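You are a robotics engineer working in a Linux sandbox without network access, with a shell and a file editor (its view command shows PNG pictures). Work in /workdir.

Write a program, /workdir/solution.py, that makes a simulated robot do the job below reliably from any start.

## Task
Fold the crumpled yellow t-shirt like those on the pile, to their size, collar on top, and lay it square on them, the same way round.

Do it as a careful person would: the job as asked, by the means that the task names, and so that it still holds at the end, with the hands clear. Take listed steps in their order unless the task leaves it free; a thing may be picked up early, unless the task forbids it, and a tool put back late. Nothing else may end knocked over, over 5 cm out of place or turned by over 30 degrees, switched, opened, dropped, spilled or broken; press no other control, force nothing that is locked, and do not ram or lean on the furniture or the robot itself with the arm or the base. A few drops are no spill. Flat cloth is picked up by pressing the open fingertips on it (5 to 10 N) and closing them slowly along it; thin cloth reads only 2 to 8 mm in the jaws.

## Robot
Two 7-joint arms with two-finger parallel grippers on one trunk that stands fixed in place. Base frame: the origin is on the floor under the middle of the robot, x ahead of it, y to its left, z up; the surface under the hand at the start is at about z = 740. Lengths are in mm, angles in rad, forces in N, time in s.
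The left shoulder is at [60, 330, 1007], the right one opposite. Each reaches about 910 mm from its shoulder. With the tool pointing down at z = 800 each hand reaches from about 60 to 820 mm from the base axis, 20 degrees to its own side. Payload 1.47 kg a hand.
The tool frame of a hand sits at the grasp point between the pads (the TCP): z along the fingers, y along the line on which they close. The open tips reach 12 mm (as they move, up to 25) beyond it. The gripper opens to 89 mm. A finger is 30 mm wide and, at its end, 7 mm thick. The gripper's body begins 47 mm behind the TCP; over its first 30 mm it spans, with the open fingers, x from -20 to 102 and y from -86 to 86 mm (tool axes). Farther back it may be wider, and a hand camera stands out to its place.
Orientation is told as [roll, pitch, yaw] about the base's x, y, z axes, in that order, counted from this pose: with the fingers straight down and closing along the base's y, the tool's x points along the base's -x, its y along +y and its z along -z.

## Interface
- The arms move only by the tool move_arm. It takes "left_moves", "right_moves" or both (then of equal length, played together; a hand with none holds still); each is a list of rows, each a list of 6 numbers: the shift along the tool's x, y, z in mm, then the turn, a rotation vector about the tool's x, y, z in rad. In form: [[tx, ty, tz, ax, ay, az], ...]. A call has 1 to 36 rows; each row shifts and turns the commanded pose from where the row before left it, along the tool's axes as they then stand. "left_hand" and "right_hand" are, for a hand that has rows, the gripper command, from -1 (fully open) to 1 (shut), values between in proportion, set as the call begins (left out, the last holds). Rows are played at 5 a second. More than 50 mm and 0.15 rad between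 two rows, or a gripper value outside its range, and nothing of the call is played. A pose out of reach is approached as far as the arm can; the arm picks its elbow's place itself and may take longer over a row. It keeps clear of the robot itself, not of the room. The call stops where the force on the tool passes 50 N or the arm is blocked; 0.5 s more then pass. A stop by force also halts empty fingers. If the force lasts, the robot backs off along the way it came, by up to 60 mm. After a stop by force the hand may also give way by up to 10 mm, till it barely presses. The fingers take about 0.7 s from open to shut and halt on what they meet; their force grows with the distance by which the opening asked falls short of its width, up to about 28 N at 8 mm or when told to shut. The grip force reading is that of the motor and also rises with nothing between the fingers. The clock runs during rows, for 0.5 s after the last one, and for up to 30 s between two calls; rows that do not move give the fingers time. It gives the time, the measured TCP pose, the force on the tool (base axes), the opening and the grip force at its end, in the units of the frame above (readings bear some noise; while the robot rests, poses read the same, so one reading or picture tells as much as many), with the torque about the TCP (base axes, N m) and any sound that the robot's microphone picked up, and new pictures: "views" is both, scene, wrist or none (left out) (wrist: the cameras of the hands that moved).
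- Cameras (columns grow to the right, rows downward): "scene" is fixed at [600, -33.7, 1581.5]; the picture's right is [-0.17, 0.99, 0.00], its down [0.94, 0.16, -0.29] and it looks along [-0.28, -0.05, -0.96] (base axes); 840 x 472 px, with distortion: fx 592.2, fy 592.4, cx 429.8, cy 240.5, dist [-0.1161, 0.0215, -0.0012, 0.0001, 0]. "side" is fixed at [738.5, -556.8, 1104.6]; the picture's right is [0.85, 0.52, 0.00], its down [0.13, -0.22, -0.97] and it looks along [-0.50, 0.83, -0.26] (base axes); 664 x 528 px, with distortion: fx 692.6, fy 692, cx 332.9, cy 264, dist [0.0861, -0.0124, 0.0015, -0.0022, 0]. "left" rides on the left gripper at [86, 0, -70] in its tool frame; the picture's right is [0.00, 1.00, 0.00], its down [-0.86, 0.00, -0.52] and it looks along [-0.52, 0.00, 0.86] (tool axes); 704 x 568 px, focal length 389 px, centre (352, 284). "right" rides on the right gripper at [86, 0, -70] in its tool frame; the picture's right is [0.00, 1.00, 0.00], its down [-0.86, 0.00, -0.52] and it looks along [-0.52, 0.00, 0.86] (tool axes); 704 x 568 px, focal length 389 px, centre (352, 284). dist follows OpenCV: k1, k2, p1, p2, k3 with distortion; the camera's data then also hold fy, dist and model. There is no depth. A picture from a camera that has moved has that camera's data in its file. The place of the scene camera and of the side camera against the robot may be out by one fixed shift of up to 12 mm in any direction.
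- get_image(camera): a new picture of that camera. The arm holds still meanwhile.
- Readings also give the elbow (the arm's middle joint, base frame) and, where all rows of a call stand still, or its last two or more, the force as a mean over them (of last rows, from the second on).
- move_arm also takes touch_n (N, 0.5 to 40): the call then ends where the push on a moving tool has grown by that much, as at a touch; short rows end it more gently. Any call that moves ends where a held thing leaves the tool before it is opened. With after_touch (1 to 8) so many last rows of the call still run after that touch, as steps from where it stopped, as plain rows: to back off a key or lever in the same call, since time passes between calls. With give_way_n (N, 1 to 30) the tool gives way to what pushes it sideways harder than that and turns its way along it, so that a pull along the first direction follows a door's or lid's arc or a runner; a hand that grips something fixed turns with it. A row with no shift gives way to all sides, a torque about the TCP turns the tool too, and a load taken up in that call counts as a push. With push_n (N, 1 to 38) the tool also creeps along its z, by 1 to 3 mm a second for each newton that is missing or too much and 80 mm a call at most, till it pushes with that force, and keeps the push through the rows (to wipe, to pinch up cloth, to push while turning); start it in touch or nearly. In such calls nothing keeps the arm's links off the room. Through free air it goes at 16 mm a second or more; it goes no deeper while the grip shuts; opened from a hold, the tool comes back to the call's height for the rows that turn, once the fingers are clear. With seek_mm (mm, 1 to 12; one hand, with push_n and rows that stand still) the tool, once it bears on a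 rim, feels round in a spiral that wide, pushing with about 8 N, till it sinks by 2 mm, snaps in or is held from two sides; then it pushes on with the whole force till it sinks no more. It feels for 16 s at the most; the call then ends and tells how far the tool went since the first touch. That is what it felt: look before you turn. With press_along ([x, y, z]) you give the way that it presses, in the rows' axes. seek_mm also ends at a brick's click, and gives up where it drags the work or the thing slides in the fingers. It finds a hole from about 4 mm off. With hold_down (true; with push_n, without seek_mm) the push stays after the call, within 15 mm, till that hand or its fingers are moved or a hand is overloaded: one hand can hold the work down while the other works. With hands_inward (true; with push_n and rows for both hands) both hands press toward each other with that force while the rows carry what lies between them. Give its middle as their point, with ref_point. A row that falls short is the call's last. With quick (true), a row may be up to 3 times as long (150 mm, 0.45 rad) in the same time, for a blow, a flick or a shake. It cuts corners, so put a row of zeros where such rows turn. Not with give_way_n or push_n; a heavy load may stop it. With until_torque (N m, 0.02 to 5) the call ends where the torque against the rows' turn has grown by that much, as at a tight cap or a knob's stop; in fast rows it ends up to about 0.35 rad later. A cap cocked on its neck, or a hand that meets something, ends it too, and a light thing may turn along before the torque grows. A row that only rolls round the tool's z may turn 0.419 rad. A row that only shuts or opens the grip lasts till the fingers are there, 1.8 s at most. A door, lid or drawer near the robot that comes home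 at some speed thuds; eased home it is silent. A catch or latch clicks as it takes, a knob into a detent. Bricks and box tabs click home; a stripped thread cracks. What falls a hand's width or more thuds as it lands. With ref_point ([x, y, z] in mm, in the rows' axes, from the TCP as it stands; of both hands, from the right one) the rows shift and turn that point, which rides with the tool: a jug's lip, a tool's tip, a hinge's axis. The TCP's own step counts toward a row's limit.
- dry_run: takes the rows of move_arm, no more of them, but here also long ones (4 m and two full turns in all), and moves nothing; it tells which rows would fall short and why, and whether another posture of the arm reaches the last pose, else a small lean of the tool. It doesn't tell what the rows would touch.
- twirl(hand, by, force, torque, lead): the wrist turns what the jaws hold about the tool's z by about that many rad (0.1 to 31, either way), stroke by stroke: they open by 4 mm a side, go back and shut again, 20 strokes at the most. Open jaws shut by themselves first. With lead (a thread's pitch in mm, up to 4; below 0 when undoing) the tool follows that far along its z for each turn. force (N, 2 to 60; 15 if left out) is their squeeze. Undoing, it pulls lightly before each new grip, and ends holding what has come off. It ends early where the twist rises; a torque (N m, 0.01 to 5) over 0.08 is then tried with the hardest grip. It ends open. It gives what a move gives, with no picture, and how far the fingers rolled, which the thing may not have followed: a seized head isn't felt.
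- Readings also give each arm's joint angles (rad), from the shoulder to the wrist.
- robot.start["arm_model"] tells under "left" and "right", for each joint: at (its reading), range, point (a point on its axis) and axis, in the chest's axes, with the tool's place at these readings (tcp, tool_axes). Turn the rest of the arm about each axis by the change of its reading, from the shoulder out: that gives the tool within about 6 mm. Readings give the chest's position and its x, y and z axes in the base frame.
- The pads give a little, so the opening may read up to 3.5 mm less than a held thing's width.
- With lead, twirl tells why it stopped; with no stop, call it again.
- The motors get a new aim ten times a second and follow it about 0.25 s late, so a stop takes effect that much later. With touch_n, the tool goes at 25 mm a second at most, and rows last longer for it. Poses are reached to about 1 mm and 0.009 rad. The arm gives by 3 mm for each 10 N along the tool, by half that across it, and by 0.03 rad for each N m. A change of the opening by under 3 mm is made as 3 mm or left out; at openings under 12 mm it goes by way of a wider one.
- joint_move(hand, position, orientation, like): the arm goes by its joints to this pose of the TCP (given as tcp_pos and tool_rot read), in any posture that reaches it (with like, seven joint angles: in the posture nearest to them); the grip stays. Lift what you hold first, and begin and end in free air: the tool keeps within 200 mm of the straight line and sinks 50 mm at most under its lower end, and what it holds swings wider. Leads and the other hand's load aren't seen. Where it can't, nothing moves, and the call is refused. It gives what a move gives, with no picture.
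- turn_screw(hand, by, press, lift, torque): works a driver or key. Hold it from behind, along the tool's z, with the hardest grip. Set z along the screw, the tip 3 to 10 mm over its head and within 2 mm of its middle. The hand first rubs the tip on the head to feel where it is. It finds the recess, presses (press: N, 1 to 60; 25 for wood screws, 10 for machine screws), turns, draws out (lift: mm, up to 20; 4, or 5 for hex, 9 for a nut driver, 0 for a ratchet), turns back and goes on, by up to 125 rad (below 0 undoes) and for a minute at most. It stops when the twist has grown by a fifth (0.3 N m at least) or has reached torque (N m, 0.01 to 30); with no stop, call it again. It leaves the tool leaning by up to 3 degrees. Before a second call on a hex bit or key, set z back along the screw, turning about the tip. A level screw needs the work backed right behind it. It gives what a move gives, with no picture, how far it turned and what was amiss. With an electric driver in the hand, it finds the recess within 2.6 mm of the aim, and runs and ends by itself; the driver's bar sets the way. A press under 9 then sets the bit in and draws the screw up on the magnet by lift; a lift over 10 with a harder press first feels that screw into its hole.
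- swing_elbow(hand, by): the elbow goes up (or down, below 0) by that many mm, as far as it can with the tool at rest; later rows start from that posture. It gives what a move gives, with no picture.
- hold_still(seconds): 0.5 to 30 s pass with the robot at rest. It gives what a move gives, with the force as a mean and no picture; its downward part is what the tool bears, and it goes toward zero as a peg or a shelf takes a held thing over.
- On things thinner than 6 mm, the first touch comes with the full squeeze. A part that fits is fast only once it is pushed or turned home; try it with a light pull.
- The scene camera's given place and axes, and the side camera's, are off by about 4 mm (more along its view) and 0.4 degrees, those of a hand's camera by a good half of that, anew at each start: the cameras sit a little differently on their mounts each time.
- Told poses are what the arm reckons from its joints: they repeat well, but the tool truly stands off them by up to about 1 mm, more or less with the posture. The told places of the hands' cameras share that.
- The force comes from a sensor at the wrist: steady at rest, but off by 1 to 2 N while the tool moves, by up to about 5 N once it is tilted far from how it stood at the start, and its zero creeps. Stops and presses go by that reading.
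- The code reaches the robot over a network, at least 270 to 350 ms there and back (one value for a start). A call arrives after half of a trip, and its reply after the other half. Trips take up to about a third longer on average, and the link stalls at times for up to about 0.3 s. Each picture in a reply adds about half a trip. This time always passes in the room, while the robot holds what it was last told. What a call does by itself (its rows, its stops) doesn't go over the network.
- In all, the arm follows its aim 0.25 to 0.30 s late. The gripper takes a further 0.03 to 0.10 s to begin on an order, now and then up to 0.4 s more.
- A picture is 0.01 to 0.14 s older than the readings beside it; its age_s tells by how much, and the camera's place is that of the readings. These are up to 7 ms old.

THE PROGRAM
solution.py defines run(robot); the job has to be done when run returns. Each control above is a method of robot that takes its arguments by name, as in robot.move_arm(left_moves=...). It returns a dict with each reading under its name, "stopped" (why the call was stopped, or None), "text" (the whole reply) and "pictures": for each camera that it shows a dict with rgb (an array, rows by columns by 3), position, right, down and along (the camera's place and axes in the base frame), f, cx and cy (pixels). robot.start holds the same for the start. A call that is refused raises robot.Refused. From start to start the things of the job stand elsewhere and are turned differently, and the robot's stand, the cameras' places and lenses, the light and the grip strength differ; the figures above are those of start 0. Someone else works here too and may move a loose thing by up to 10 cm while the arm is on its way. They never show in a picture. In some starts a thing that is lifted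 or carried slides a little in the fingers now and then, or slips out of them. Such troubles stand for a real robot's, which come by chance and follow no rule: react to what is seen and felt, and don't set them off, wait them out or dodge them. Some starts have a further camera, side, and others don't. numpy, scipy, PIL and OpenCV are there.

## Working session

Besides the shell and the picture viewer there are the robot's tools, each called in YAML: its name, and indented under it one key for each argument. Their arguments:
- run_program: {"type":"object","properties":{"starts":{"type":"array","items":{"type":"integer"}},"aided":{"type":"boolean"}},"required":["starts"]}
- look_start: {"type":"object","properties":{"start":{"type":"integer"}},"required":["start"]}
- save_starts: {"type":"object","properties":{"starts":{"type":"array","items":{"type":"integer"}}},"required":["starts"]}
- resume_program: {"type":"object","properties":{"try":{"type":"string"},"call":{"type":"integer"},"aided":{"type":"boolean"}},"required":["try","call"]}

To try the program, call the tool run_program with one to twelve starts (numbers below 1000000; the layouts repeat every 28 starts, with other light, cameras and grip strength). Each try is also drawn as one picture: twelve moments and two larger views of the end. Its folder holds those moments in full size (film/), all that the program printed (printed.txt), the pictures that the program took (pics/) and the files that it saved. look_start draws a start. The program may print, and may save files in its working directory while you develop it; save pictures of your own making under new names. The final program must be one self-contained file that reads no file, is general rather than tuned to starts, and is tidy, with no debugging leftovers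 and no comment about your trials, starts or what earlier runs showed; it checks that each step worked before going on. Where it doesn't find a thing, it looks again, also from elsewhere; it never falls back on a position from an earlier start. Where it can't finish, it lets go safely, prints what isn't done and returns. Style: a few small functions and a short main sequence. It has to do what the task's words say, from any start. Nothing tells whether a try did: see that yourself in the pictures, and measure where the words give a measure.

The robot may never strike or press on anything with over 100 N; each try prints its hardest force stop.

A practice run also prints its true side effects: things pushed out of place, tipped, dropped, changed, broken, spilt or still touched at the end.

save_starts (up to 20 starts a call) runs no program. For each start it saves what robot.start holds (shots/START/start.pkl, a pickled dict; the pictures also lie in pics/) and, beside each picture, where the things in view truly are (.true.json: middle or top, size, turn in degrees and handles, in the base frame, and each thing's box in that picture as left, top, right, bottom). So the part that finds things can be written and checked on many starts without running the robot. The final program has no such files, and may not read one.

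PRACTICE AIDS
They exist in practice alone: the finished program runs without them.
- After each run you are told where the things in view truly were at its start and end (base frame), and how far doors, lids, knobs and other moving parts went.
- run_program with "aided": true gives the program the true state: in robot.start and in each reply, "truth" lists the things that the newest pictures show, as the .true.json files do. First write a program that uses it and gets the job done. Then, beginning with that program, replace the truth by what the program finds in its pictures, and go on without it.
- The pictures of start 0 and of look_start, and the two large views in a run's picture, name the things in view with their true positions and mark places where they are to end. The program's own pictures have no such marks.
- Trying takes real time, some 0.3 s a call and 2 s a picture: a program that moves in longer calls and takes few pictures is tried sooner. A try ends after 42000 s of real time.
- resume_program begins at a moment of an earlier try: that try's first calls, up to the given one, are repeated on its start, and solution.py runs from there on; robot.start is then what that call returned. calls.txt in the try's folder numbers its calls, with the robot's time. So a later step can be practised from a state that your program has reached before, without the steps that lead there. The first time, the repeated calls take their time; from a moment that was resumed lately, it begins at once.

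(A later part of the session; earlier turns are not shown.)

```bash
cd /workdir; python3 dev/judge.py 039 603558:507,-639,-87 403763:501,-538,-87
```

```text
332550 L22 edges(near,right,far,left) [-1  0  6 -8] size 205 x 247 fill 0.92 ang -1.0 stick [4 8 5 2]
361345 L5 edges(near,right,far,left) [  3 -12   0   0] size 201 x 245 fill 0.91 ang -1.0 stick [3 6 8 3]
389257 L1 edges(near,right,far,left) [  7 -13   2   3] size 205 x 253 fill 0.93 ang 0.0 stick [3 5 6 3]
392973 L21 edges(near,right,far,left) [-3 -6  4  5] size 214 x 245 fill 0.93 ang 0.5 stick [3 5 7 3]
403763 L3 edges(near,right,far,left) [ 0 -6  1 -6] size 202 x 245 fill 0.92 ang -0.8 stick [5 4 7 3]
558867 L15 edges(near,right,far,left) [-17  -2  18   3] size 215 x 243 fill 0.92 ang -1.0 stick [5 8 4 2]
576282 L14 edges(near,right,far,left) [ 2 -7  8  0] size 202 x 252 fill 0.94 ang -3.0 stick [5 4 4 6]
603558 L18 edges(near,right,far,left) [2 8 4 0] size 222 x 241 fill 0.89 ang -6.2 stick [ 5 12 12  3]
67564 L0 edges(near,right,far,left) [-5  6  4 -2] size 217 x 241 fill 0.91 ang -1.0 stick [4 6 7 5]
690776 L16 edges(near,right,far,left) [ -9 -12   6  -2] size 201 x 240 fill 0.93 ang 1.1 stick [4 2 4 4]
731199 L7 edges(near,right,far,left) [-5 -4 10 -3] size 208 x 249 fill 0.93 ang 0.1 stick [4 4 6 2]
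789368 L20 edges(near,right,far,left) [ 2 10  2 -4] size 219 x 247 fill 0.91 ang -1.0 stick [3 8 7 5]
```

View /tmp/f.png

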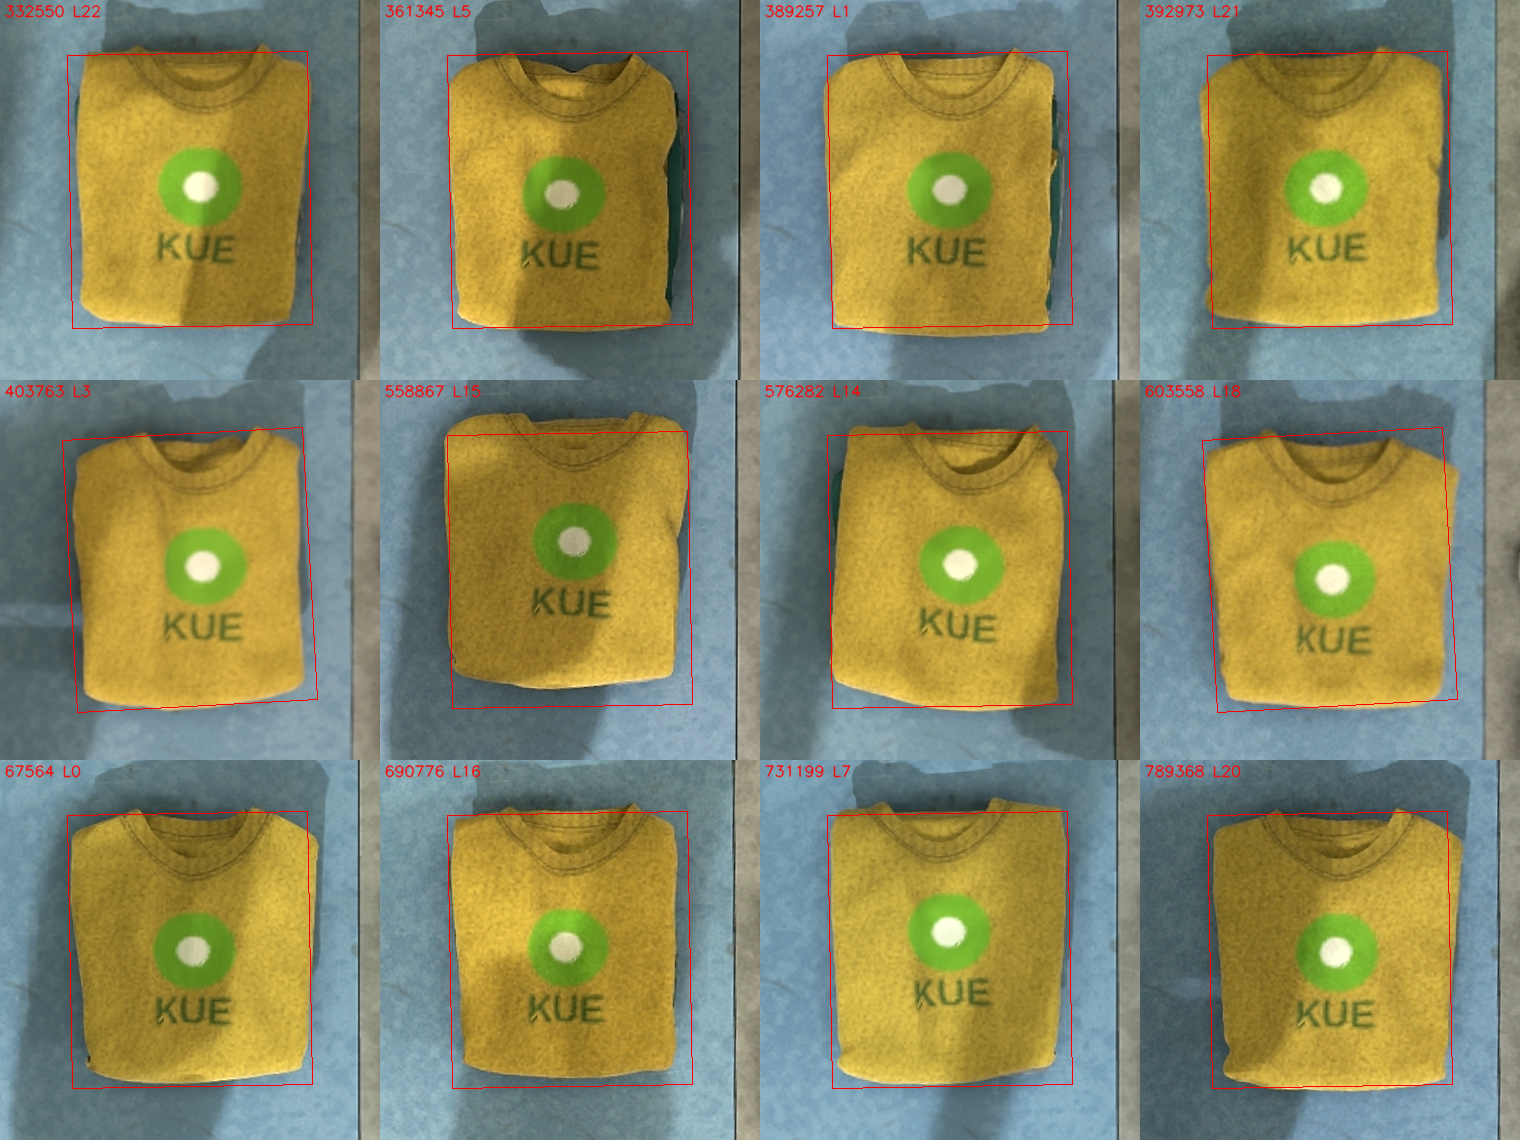

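View /workdir/runs/039_start558867/film.png

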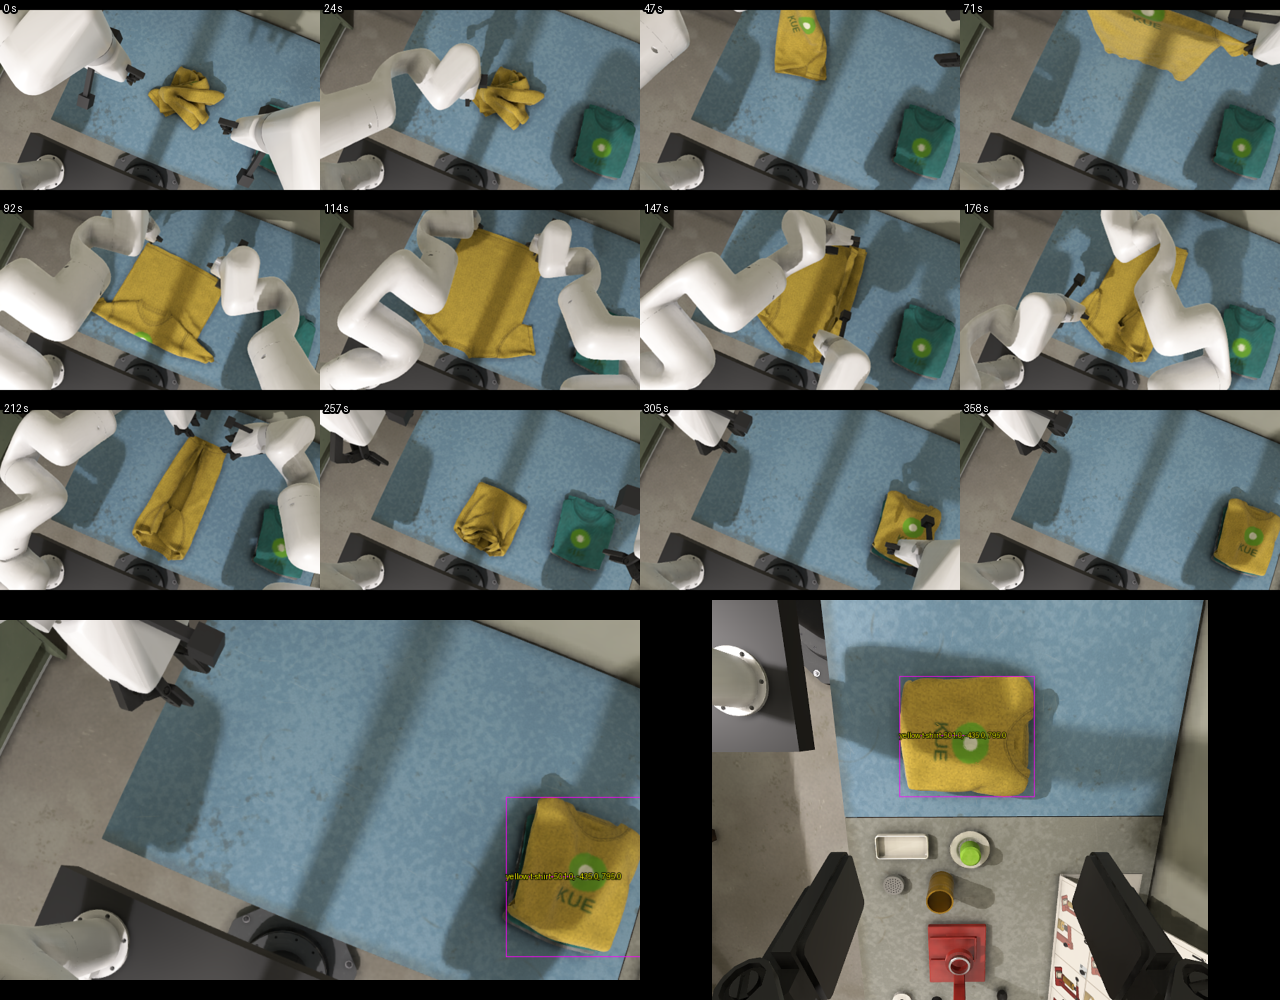

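View /workdir/runs/039_start731199/film.png

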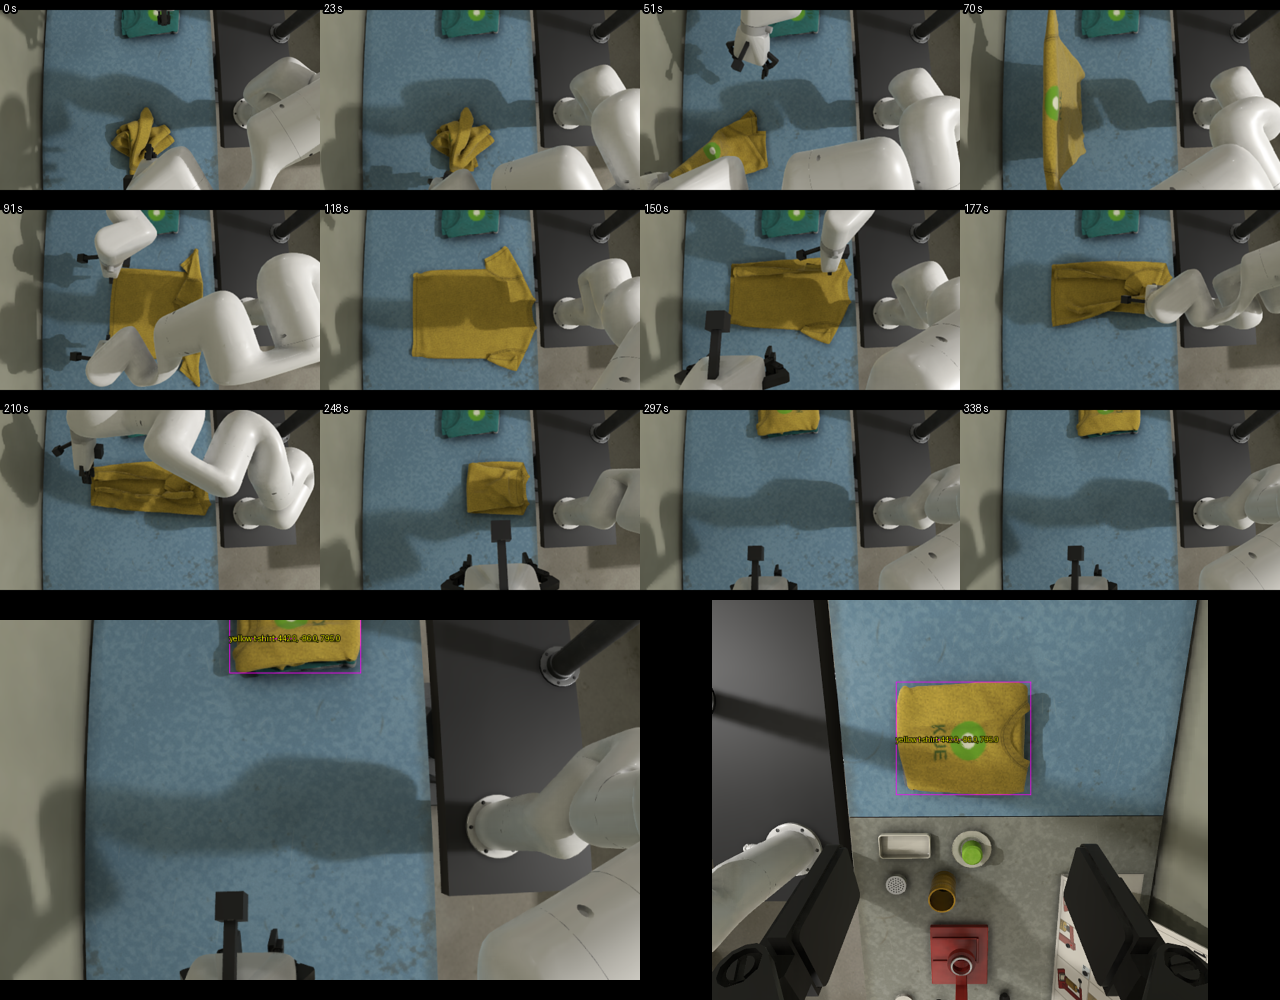

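run_program:
  starts: [295355,512115,147512,636963]
  aided: false

```text
start 295355: the program ran to its end; ended at 818 s after 324 calls; force stops 0; side effects: none; picture: runs/040_start295355/film.png
truly, at the start (base frame, mm): yellow t-shirt middle [583.0, -15.0, 766.0], its own corners (two of the hem, then the upper outer ends) [[525.0, -28.0, 746.0], [559.0, 13.0, 742.0], [588.0, -49.0, 741.0], [606.0, 130.0, 747.0]], the middle of its top edge [629.0, 17.0, 742.0], 20% lying open
truly, at the end (base frame, mm): yellow t-shirt middle [495.0, -440.0, 795.0], its own corners (two of the hem, then the upper outer ends) [[571.0, -396.0, 785.0], [612.0, -495.0, 791.0], [553.0, -432.0, 788.0], [538.0, -414.0, 786.0]], the middle of its top edge [616.0, -428.0, 783.0], 28% lying open
The shirt lies folded on the pile.

start 512115: the program ran to its end; ended at 362 s after 153 calls; force stops 0; side effects: none; picture: runs/040_start512115/film.png
truly, at the start (base frame, mm): yellow t-shirt middle [598.0, -144.0, 766.0], its own corners (two of the hem, then the upper outer ends) [[540.0, -156.0, 746.0], [574.0, -115.0, 742.0], [602.0, -178.0, 741.0], [624.0, 0.0, 747.0]], the middle of its top edge [645.0, -113.0, 742.0], 20% lying open
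truly, at the end (base frame, mm): yellow t-shirt middle [601.0, -532.0, 795.0], its own corners (two of the hem, then the upper outer ends) [[693.0, -504.0, 788.0], [703.0, -590.0, 784.0], [638.0, -527.0, 787.0], [657.0, -509.0, 790.0]], the middle of its top edge [730.0, -532.0, 780.0], 28% lying open; folded teal t-shirt middle [605.0, -536.0, 771.0], turned -86.0 degrees
The shirt lies folded on the pile.

start 147512: the program ran to its end; ended at 777 s after 319 calls; force stops 0; side effects: none; picture: runs/040_start147512/film.png
truly, at the start (base frame, mm): yellow t-shirt middle [483.0, -25.0, 766.0], its own corners (two of the hem, then the upper outer ends) [[427.0, -44.0, 746.0], [456.0, 0.0, 742.0], [491.0, -59.0, 741.0], [492.0, 120.0, 747.0]], the middle of its top edge [526.0, 10.0, 742.0], 20% lying open
truly, at the end (base frame, mm): yellow t-shirt middle [497.0, -452.0, 794.0], its own corners (two of the hem, then the upper outer ends) [[595.0, -378.0, 783.0], [573.0, -465.0, 784.0], [565.0, -456.0, 789.0], [556.0, -441.0, 786.0]], the middle of its top edge [623.0, -462.0, 773.0], 29% lying open
The shirt lies folded on the pile.

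start 636963: the program ran to its end; ended at 344 s after 144 calls; force stops 0; side effects: none; picture: runs/040_start636963/film.png
truly, at the start (base frame, mm): yellow t-shirt middle [462.0, -10.0, 766.0], its own corners (two of the hem, then the upper outer ends) [[418.0, -50.0, 746.0], [427.0, 3.0, 742.0], [483.0, -38.0, 741.0], [412.0, 127.0, 747.0]], the middle of its top edge [487.0, 40.0, 742.0], 21% lying open; folded teal t-shirt middle [491.0, -438.0, 771.0], turned -89.0 degrees; folded grey t-shirt middle [489.0, -446.0, 750.0], turned -91.0 degrees
truly, at the end (base frame, mm): yellow t-shirt middle [493.0, -446.0, 793.0], its own corners (two of the hem, then the upper outer ends) [[589.0, -398.0, 789.0], [601.0, -491.0, 786.0], [537.0, -423.0, 799.0], [548.0, -439.0, 790.0]], the middle of its top edge [616.0, -451.0, 782.0], 29% lying open
The shirt lies folded on the pile.
```

```bash
cd /workdir; python3 dev/judge.py 040 512115:605,-536,-86; cat dev/pairs.py; ls runs/040_start295355/pics | grep png | wc -l; ls runs/040_start147512/pics | grep png | wc -l
```

```text
147512 L8 edges(near,right,far,left) [-4 12 10 -1] size 226 x 248 fill 0.90 ang 1.1 stick [ 4  4  6 10]
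295355 L11 edges(near,right,far,left) [-9  8 18 -1] size 226 x 246 fill 0.87 ang 5.0 stick [ 6  7 13  7]
512115 L23 edges(near,right,far,left) [-3  1  1  1] size 211 x 241 fill 0.94 ang -2.6 stick [4 9 3 4]
636963 L19 edges(near,right,far,left) [-8 14  6 -2] size 226 x 240 fill 0.93 ang -1.0 stick [4 4 4 6]
# pairs.py RUNDIR first last : ortho mosaics of the program's own looks in an unaided run -> /tmp/q.png
import sys,glob
sys.path.insert(0,'/workdir/dev')
from show import *
ims=[];names=[]
for d,a,b in zip(*[iter(sys.argv[1:])]*3):
    fs=[f for f in sorted(glob.glob(d+'/pics/*.png')) if '000_' not in f]; looks=[]
    for f in fs:
        n,c=os.path.basename(f)[:-4].split('_')
        if looks and int(n)==looks[-1][0]+1 and c=='right': looks[-1][1][c]=f
        else: looks.append((int(n),{c:f}))
    st=int(d.split('start')[1]); px,py=PILE[st%28]; x=(px-290,px+330); y=(py-130,py+760)
    for n,l in looks[int(a):int(b)]:
        im=mosaic({'pictures':{c:load(f) for c,f in l.items()}},x,y,2.0); im=np.clip(im*(212/np.percentile(im[...,0],97)),0,255).astype(np.uint8)
        ims.append(grid(im,x,y,2.0)[:,:,::-1].copy()); names.append(f'{st} {n}')
mont(ims,'/tmp/q.png',4,420,names)
53
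45
```

View /tmp/f.png

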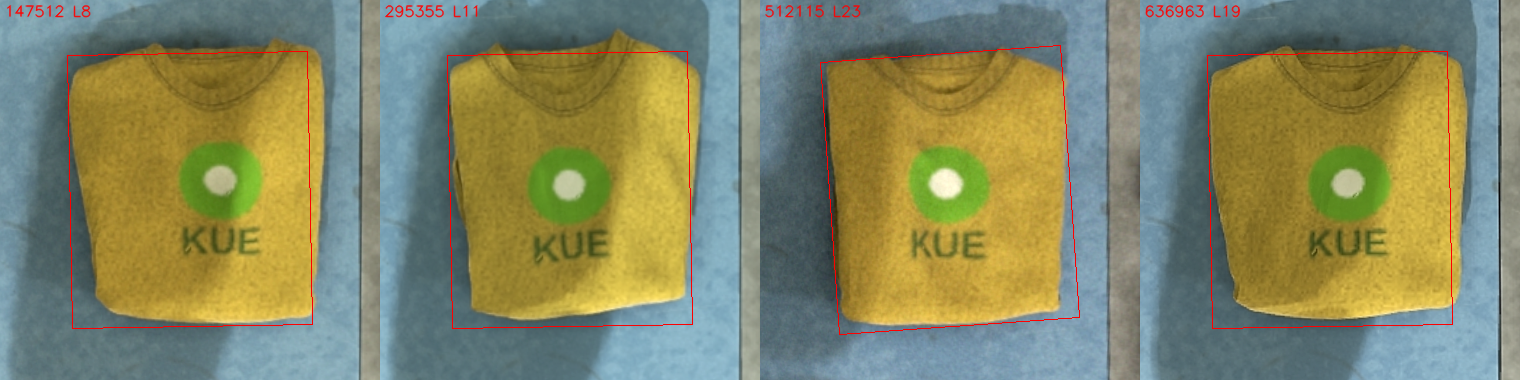

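View /workdir/runs/040_start295355/film.png

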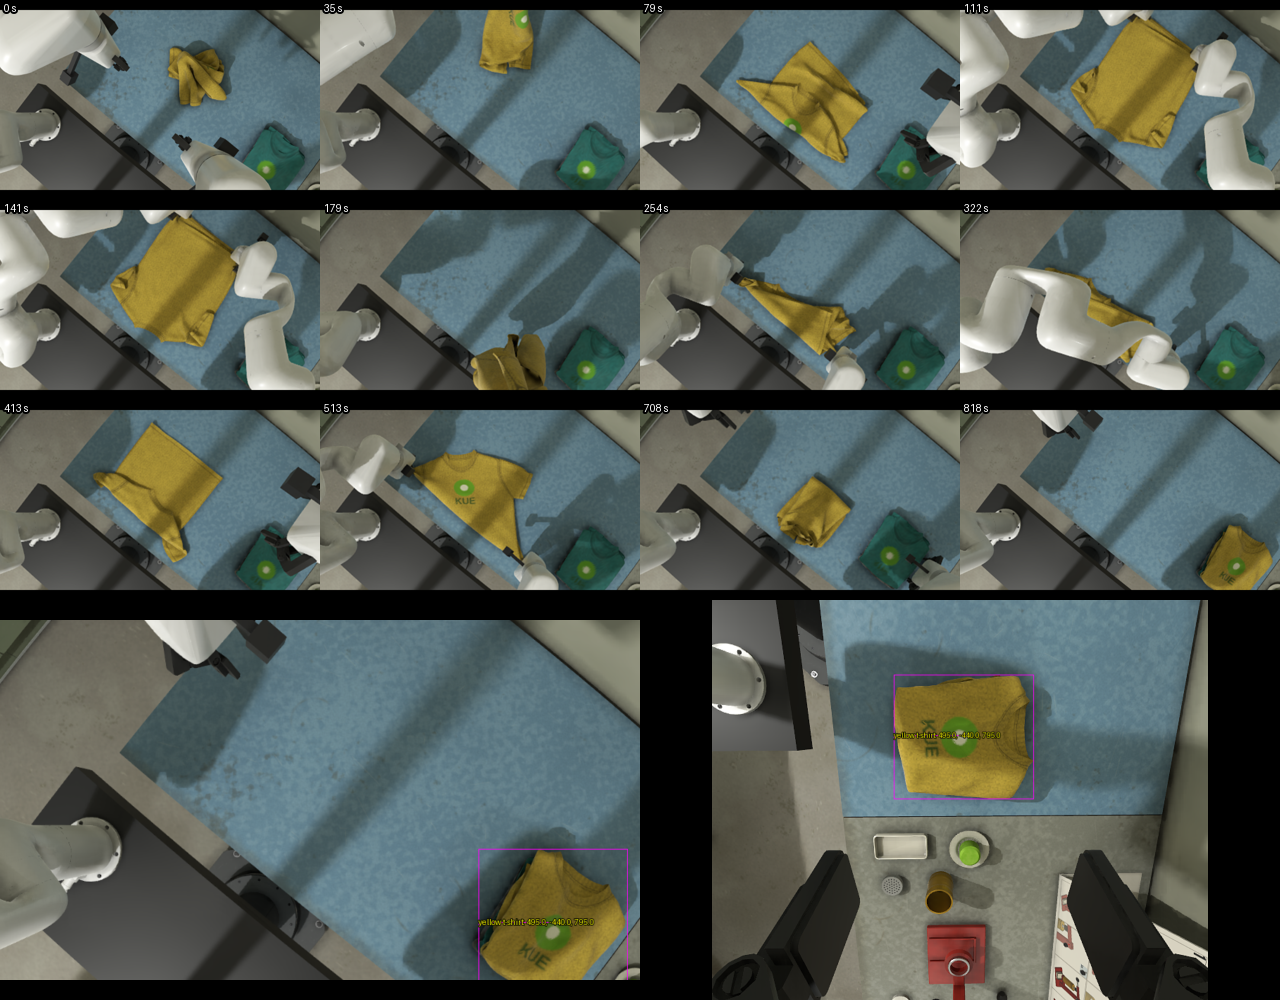

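View /workdir/runs/040_start147512/film.png

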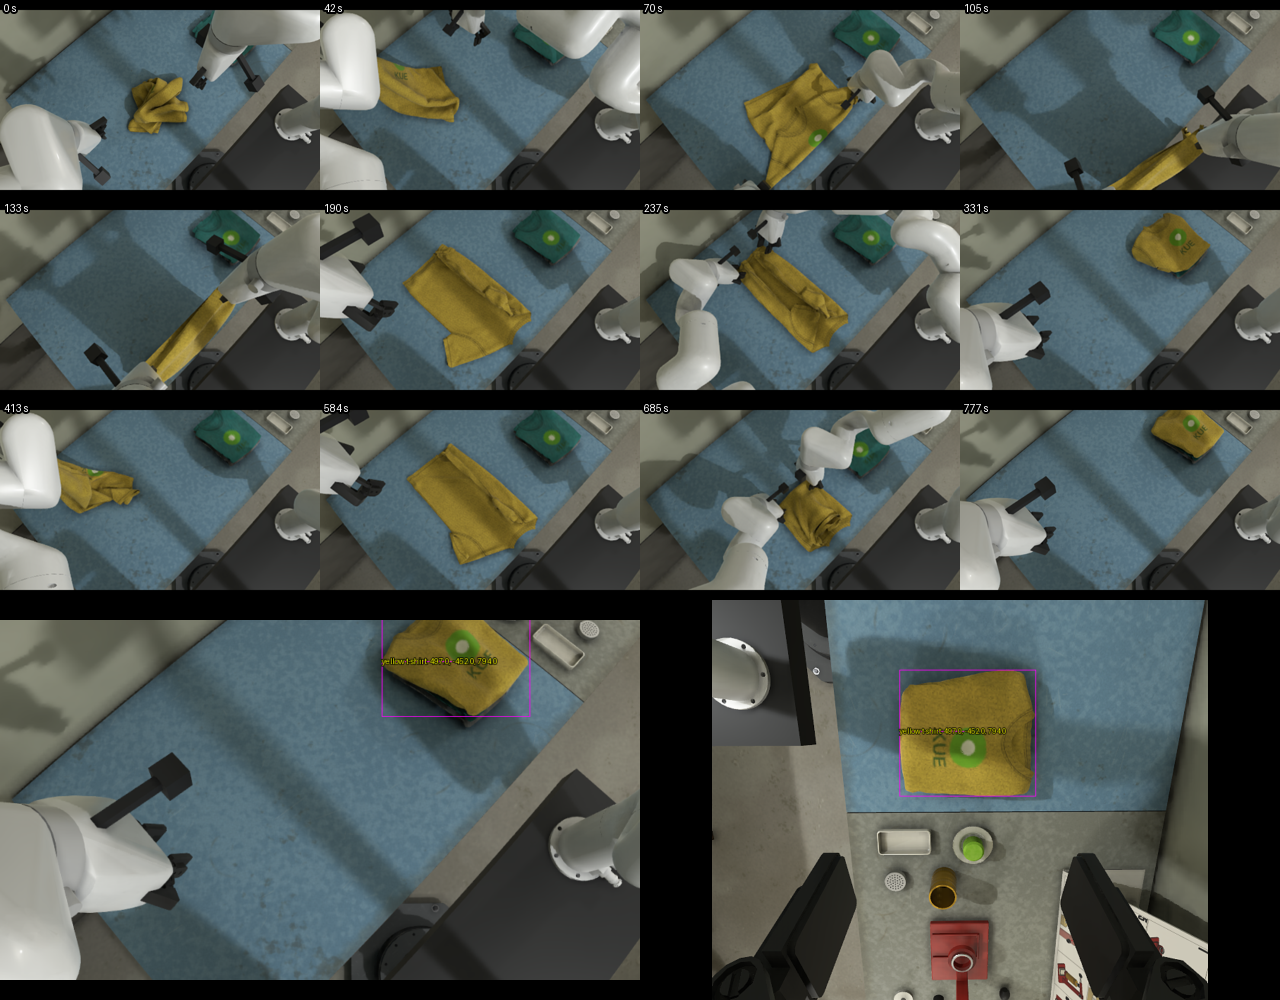

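```bash
cd /workdir; python3 dev/pairs.py runs/040_start295355 0 20; cp /tmp/q.png /tmp/q1.png; python3 dev/pairs.py runs/040_start147512 0 20; cp /tmp/q.png /tmp/q2.png
```

```text
(no output)
```

View /tmp/q1.png

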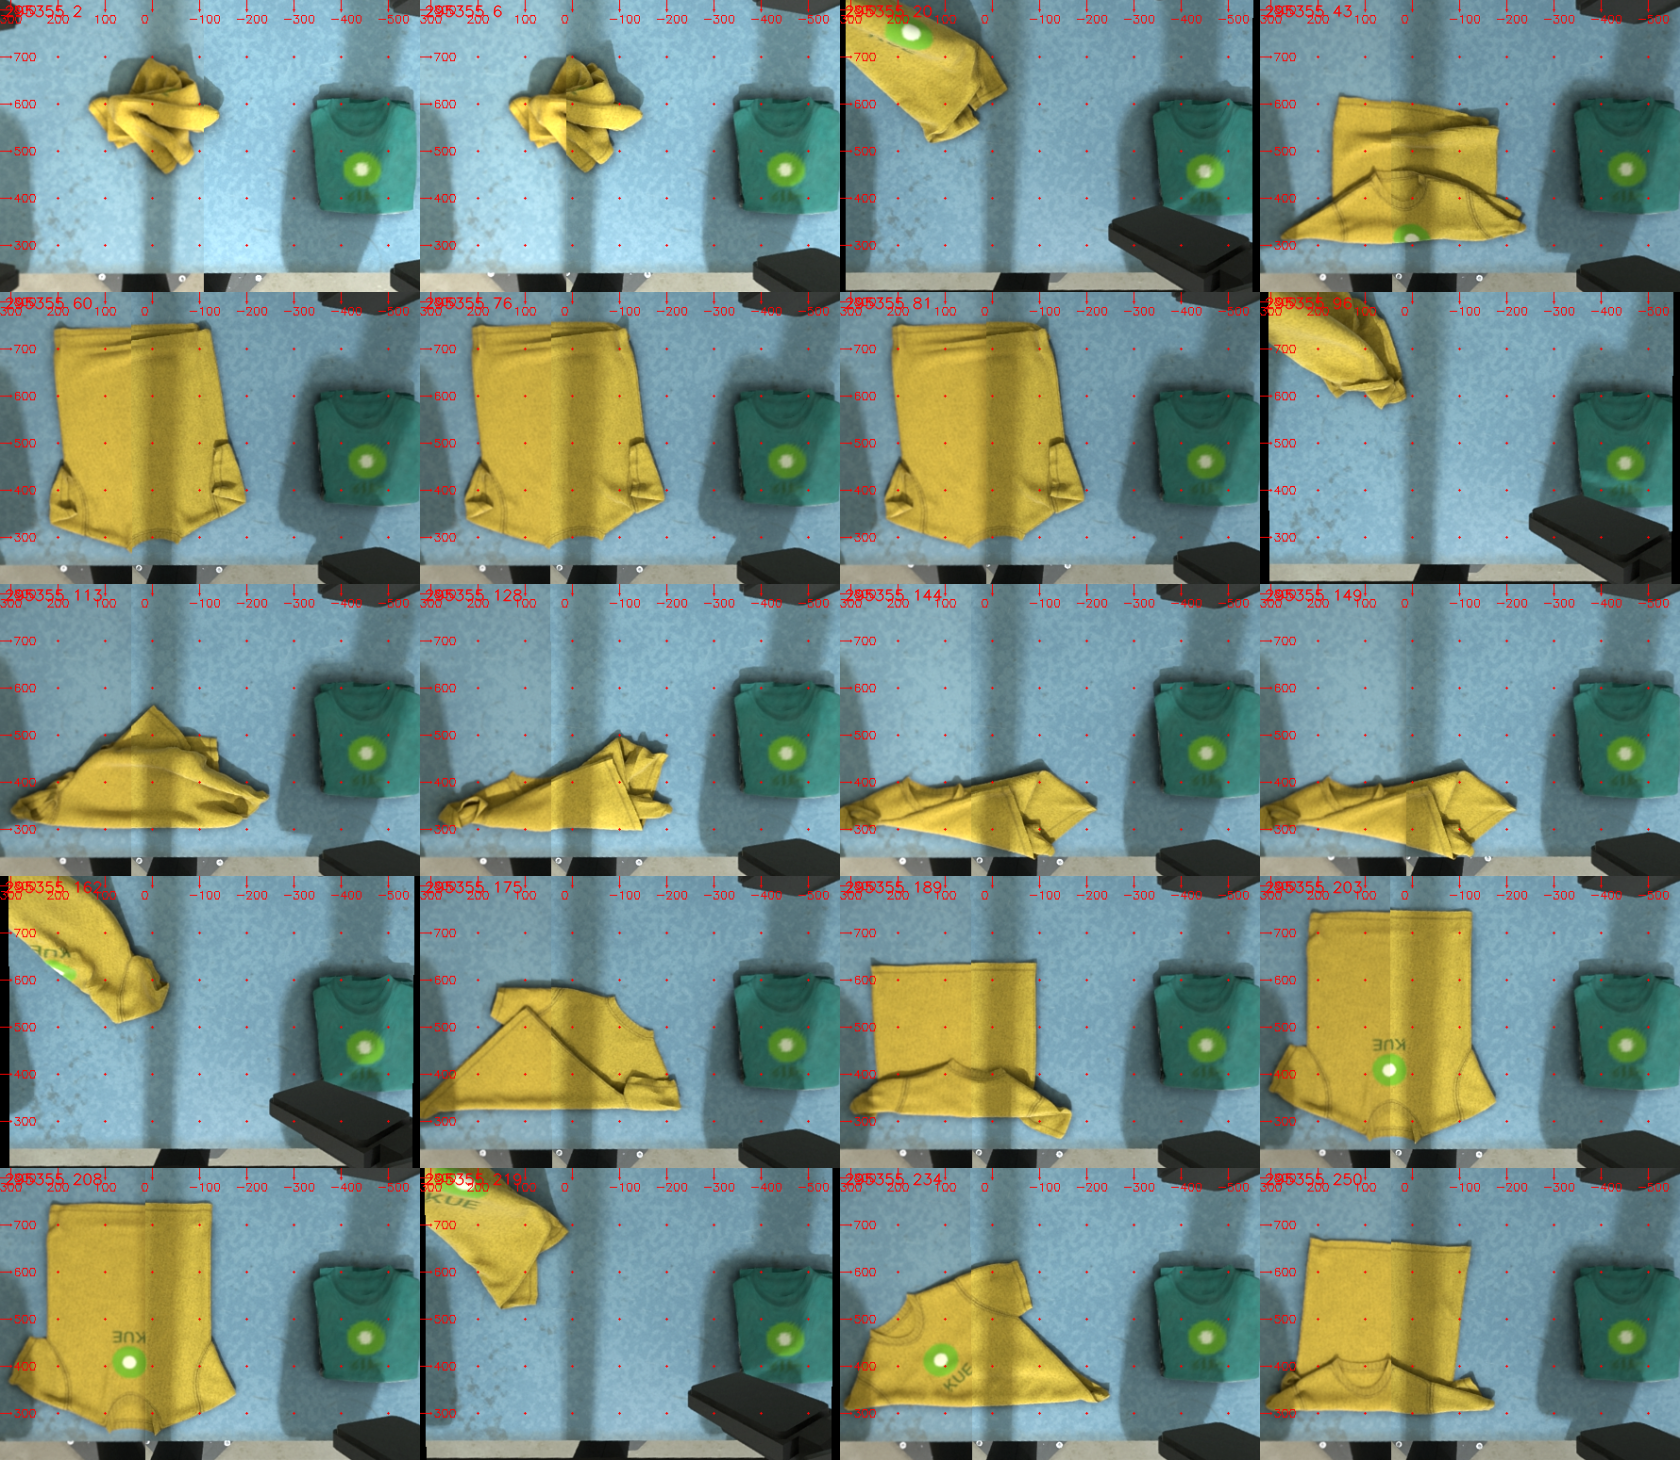

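View /tmp/q2.png

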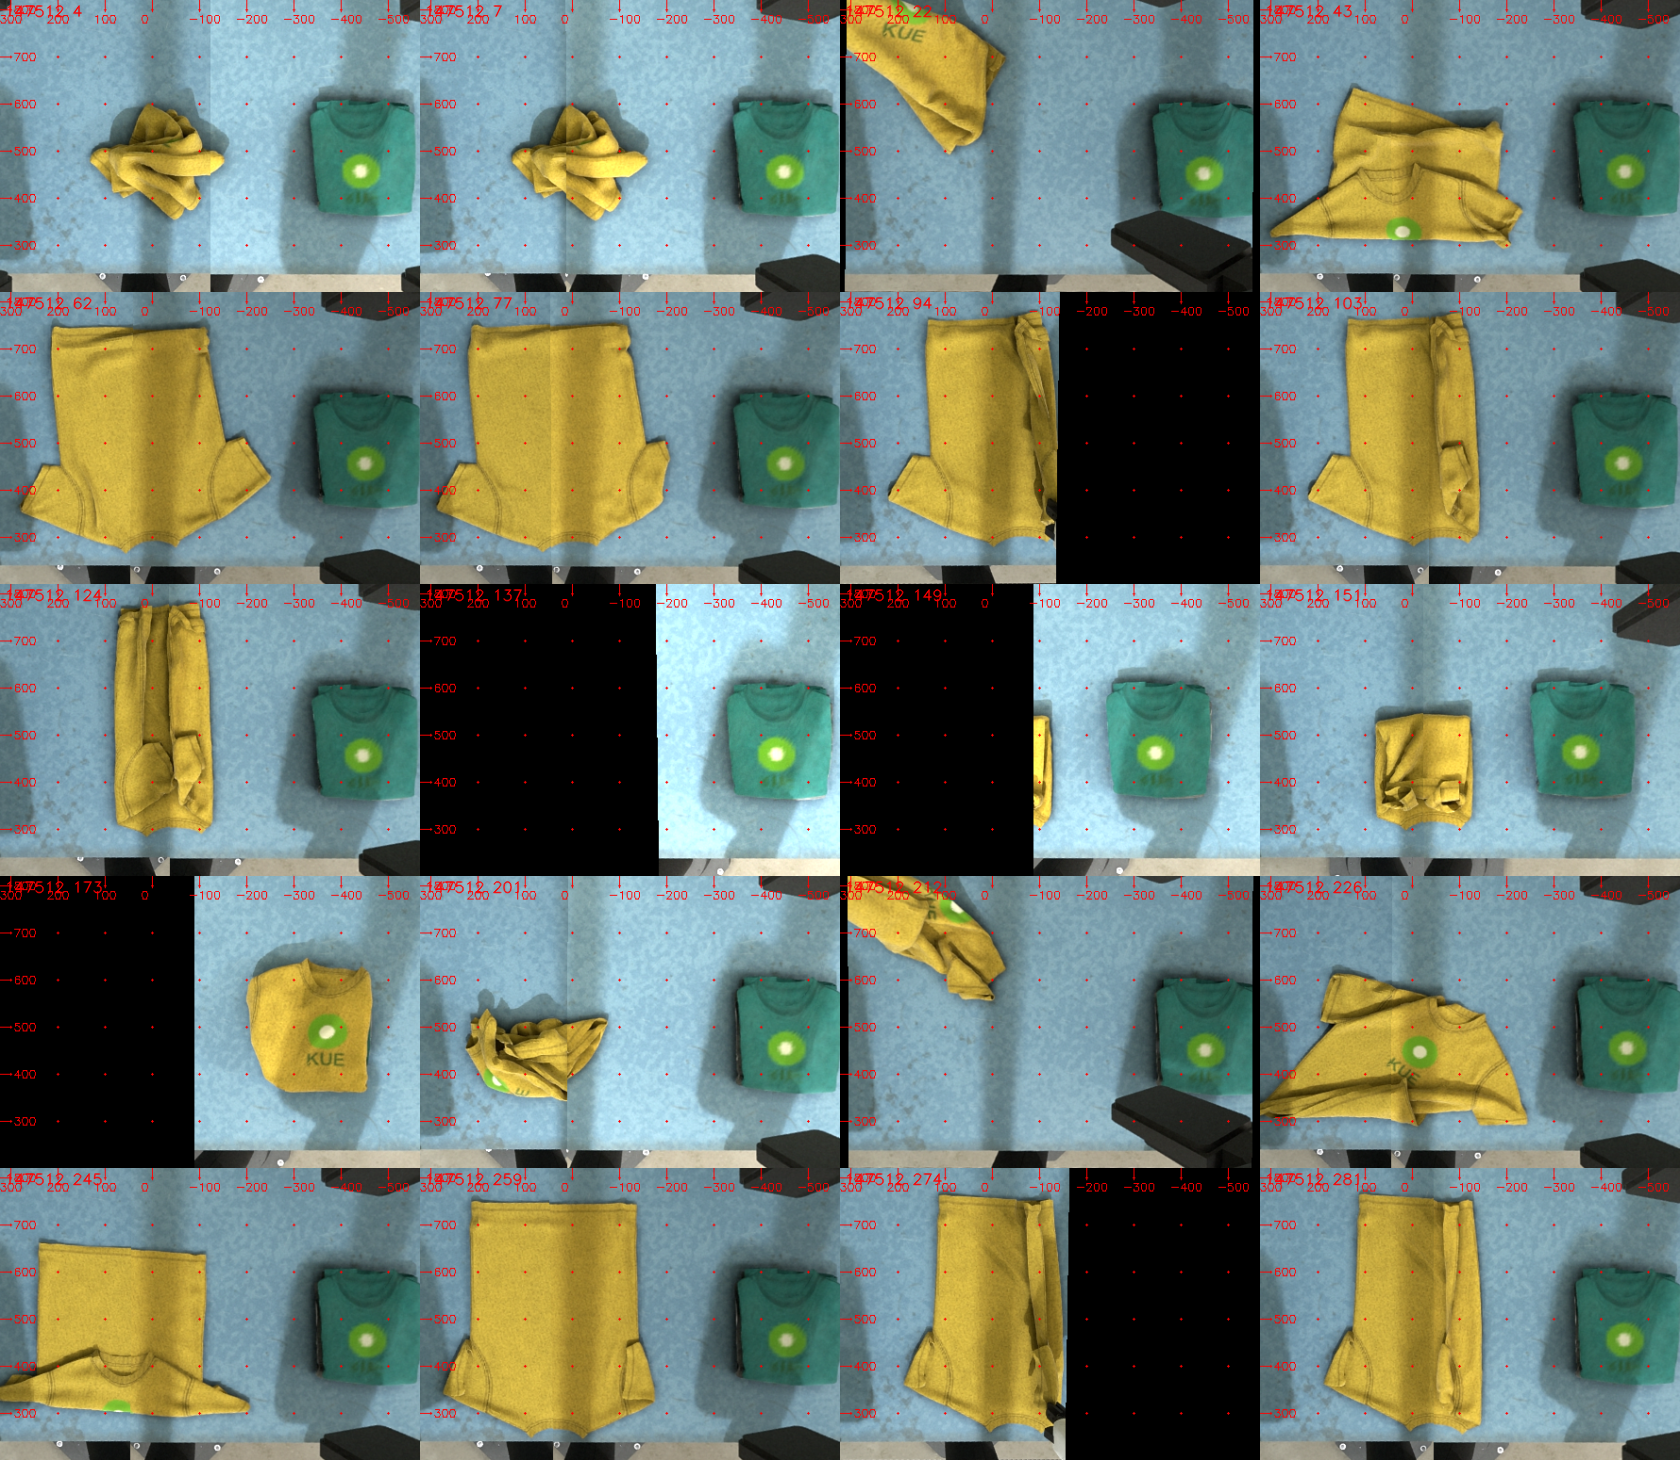

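```bash
cd /workdir; sed -n 26,46p runs/040_start295355/calls.txt | cut -c1-420; ls runs/040_start295355 runs/040_start295355/film; ls dev; cat dev/harness.py dev/var.py
```

```text
26 71.0 s move_arm
27 72.6 s move_arm
28 78.8 s move_arm
29 82.3 s joint_move
30 86.0 s joint_move
31 87.0 s move_arm
32 87.3 s get_image
33 87.8 s get_image
34 91.9 s move_arm
35 93.3 s move_arm
36 94.7 s move_arm
37 96.2 s move_arm
38 102.0 s move_arm
39 104.6 s move_arm
40 106.4 s move_arm
41 111.3 s move_arm
42 112.7 s move_arm
43 114.2 s move_arm
44 117.7 s move_arm
45 118.0 s get_image
46 118.5 s get_image
runs/040_start295355:
calls.txt
film
film.png
pics
printed.txt
solution.py

runs/040_start295355/film:
00_0s.png
01_35s.png
02_79s.png
03_111s.png
04_141s.png
05_179s.png
06_254s.png
07_322s.png
08_413s.png
09_513s.png
10_708s.png
11_818s.png
bang.sh
centre.py
collar.py
crop.py
e1.py
e2.py
e3.py
e4.py
e5.py
e6.py
e7.py
e8.py
edges.py
final_038.py
flare.py
gate.py
geo.py
harness.py
judge.py
lag.py
lib0.py
lib1.py
lib2.py
main.py
main_019.py
main_022.py
main_023.py
main_025.py
main_026.py
main_027.py
main_028.py
main_030.py
main_031.py
main_033.py
main_034.py
main_036.py
main_038.py
mk.sh
mk2.sh
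mont.py
pairs.py
pilefit.py
rooms.py
seq.py
show.py
side.py
sidetop.py
size.py
sleeves.py
stereo.py
story.sh
sum.sh
tails.py
teal.py
tints.py
tints2.py
track.py
tri.py
tri2.py
tv.py
two.py
var.py
var_026.py
var_028.py
var_031.py
verdict.py
vis.py
vis2.py
whip.py
zoom.py

# ======== dev harness
import time, pickle, os, re, inspect
LOG = open('log.txt', 'a')
def log(*a): print(*[np.round(x, 2).tolist() if isinstance(x, (np.ndarray, float, np.floating)) else x for x in a], file=LOG, flush=True)
START = int((re.findall(r'start(\d+)', os.getcwd()) or [0])[0]); LAYOUT = START % 28
PILES={0:(491,-438),1:(491,-338),2:(541,-338),3:(491,-538),4:(541,-488),5:(491,-338),6:(541,-338),7:(441,-88),8:(491,-438),9:(441,-488),10:(491,-638),11:(491,-438),12:(441,-338),13:(591,-438),14:(491,-238),15:(491,-438),16:(541,-388),17:(441,-388),18:(491,-638),19:(491,-438),20:(491,-488),21:(441,-188),22:(441,-288),23:(591,-538),24:(441,-388),25:(491,-438),26:(591,-438),27:(641,-288)}
HEAPS={0: [562, -3, 540, 141], 1: [471, 67, 450, 211], 2: [632, 141, 648, 287], 3: [516, -102, 565, 35], 4: [522, -3, 507, 143], 5: [496, 166, 501, 312], 6: [533, 54, 526, 200], 7: [487, 427, 527, 568], 8: [483, -25, 492, 120], 9: [428, -56, 420, 90], 10: [554, -242, 545, -96], 11: [583, -15, 606, 130], 12: [484, 50, 461, 194], 13: [581, -29, 596, 117], 14: [471, 208, 438, 350], 15: [520, -47, 480, 94], 16: [561, 4, 604, 144], 17: [553, 94, 503, 231], 18: [572, -162, 621, -24], 19: [462, -10, 412, 127], 20: [475, -86, 416, 48], 21: [472, 316, 452, 460], 22: [410, 160, 458, 298], 23: [598, -144, 624, 0], 24: [508, 65, 566, 199], 25: [473, -4, 530, 130], 26: [594, -13, 647, 123], 27: [645, 217, 638, 363]}
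D = dict(n=0, k=0, t0=time.time(), truth={}, expect=None)
def where():
    names = [f.function for f in inspect.stack(0)[1:]]
    names = names[:names.index('job')] if 'job' in names else names
    return '.'.join(n for n in names[::-1] if n not in ('note', 'move', 'keep', 'stay', 'carry', 'shirt', 'search', 'run', 'snap', 'fold_and_stack') and n[0] != '<')
def take(rep):
    for t in rep.get('truth') or []: D['truth'][t['name'].replace('folded ', '').split()[0]] = t
def note(arms, rep, hands, text=True):
    L = arms.read
    log(f"[{D['n']}] {'L%d ' % LAYOUT if GHOST else ''}{where()} t={L['t']}",
        *[f"| {h[0]} {np.round(arms.at[h][:3]).astype(int).tolist()} {np.round(arms.at[h][3:],2).tolist()} F{L[h+'_ft_force']} o{L[h+'_opening']}" + f" J{np.round(L[h+'_joint angles'],1).tolist()}"  for h in hands])
    extra = [l for l in rep.get('text', '').split('\n') if text and not l.startswith(('left_', 'right_', 't:', 'chest')) and 'joints allow' not in l and 'so far' not in l and 'as much as was asked' not in l]
    if extra: log('      !', ' / '.join(extra).replace('out of reach, approached as far as the arm can', '')[:400])
    y = D['truth'].get('yellow')
    if y and not GHOST: log('      truth', np.array(y['own_corners']).astype(int).tolist(), 'neck', np.array(y['neck']).astype(int).tolist(), 'top', y['top_z'], 'open', y['lies_open'])
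def save(arms, pictures, name):
    D['k'] += 1
    pics = {c: dict(p, rgb=cv2.imencode('.jpg', p['rgb'], [1, 97])[1]) for c, p in pictures.items()}
    pickle.dump(dict(pictures=pics, truth=D['truth'], call=D['n'], pose=arms.at), open(f"v{D['k']:02d}_{name}.pkl", 'wb'))
def keep(arms, pictures):
    if not GHOST: save(arms, dict(zip(HANDS[-len(pictures):], pictures)), ([w for w in where().split('.') if w not in ('look', '')] or ['final'])[-1].strip('_'))
def snap(arms, name):
    if not GHOST and 'side' in arms.robot.start['pictures']: save(arms, arms.robot.get_image(camera='side')['pictures'], name)
def expect(*a): D['expect'] = a
PATTERN = np.array([(14, 0), (11, 30), (0, 58), (10, 65), (52, 155), (90, 217), (135, 261), (212, 205), (201, 172)], float)
def ghost_mask(kind):
    e = D['expect']; m = np.zeros(GRID.shape[:2], np.uint8)
    if kind == 'pile': poly = place([*PILES[LAYOUT], 0], [(116, 105), (116, -105), (-116, -105), (-116, 105)]) + (0, D['slid'])
    elif kind == 'mat': poly = place([*PILES[LAYOUT], 0], [(449, 843), (449, -172), (-251, -172), (-251, 843)])
    elif isinstance(e[0], str) and e[0] == 'heap':
        c, t = np.array(HEAPS[LAYOUT], float).reshape(2, 2); poly = place([*c, bearing(t - c)], [(146, 0), (0, 100), (-100, 0), (0, -100)])
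    elif isinstance(e[0], str) and e[0] == 'tail': poly = place([*e[1], 0.6], [(-20, 0), (100, 70), (100, -70)])
    elif isinstance(e[0], str) and e[0] == 'laid': poly = place(e[1], [(140, 250), (200, 169), (475, 169), (475, -169), (200, -169), (140, -250)])
    elif isinstance(e[0], str): poly = place(e[1], [(0, 108), (240, 108), (240, -108), (0, -108)])
    else:
        half = {s: np.array([*PATTERN, (475, 169)] if h > 150 else [*PATTERN[:4], (30, h), (475, h)]) * [1, s] for s, h in zip((1, -1), e[1])}
        poly = place(e[0], np.vstack([half[1], half[-1][::-1]]))
    cv2.fillPoly(m, [np.int32(np.round((poly - GRID[0, 0]) / CELL))[:, ::-1].copy()], 1)
    return m > 0
class Proxy:
    def __init__(s, r): s.r = r; s.start = r.start; s.Refused = r.Refused; take(r.start)
    def __getattr__(s, name):
        def call(**kw):
            rep = getattr(s.r, name)(**kw); D['n'] += 1; take(rep); return rep
        return call
_run = run
def job(robot): _run(robot)
def run(robot):
    global LAYOUT, TABLE, PILE_HEIGHT
    log('variant', V); p = Proxy(robot)
    if not GHOST: return job(p)
    TABLE = 810.0; PILE_HEIGHT = 20.0
    for LAYOUT in GHOSTS[START]:
        D['slid'] = 0; job(p); p.start = dict(p.start, **{k: v for k, v in p.get_image(camera='left').items() if k != 'pictures'})
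        p.start.update({k: v for k, v in p.hold_still(seconds=0.5).items() if k != 'pictures'})
GHOST = False
V = dict(attempts=3)
GHOSTS = {27: [10], 55: [27]}
def stereo(arms, room, name):
    pics = {}
    for k, dy in enumerate((-130, -30)):
        arms.go({"right": pose(room.pile[:2] + (0, dy + 110), 270, PI / 2, 0.33)}, opening=89)
        pics['ab'[k]] = arms.robot.get_image(camera='right')['pictures']['right']
    save(arms, pics, name)
    y = D['truth']['yellow']; log('TOP', name, y['top_z'], y['corners'], y['neck'])
def finish(arms, room):
    if GHOST: return
    save(arms, arms.robot.get_image(camera='right')['pictures'], 'final')
    snap(arms, 'end')
    stereo(arms, room, 'after')
ATTEMPTS = 3
```

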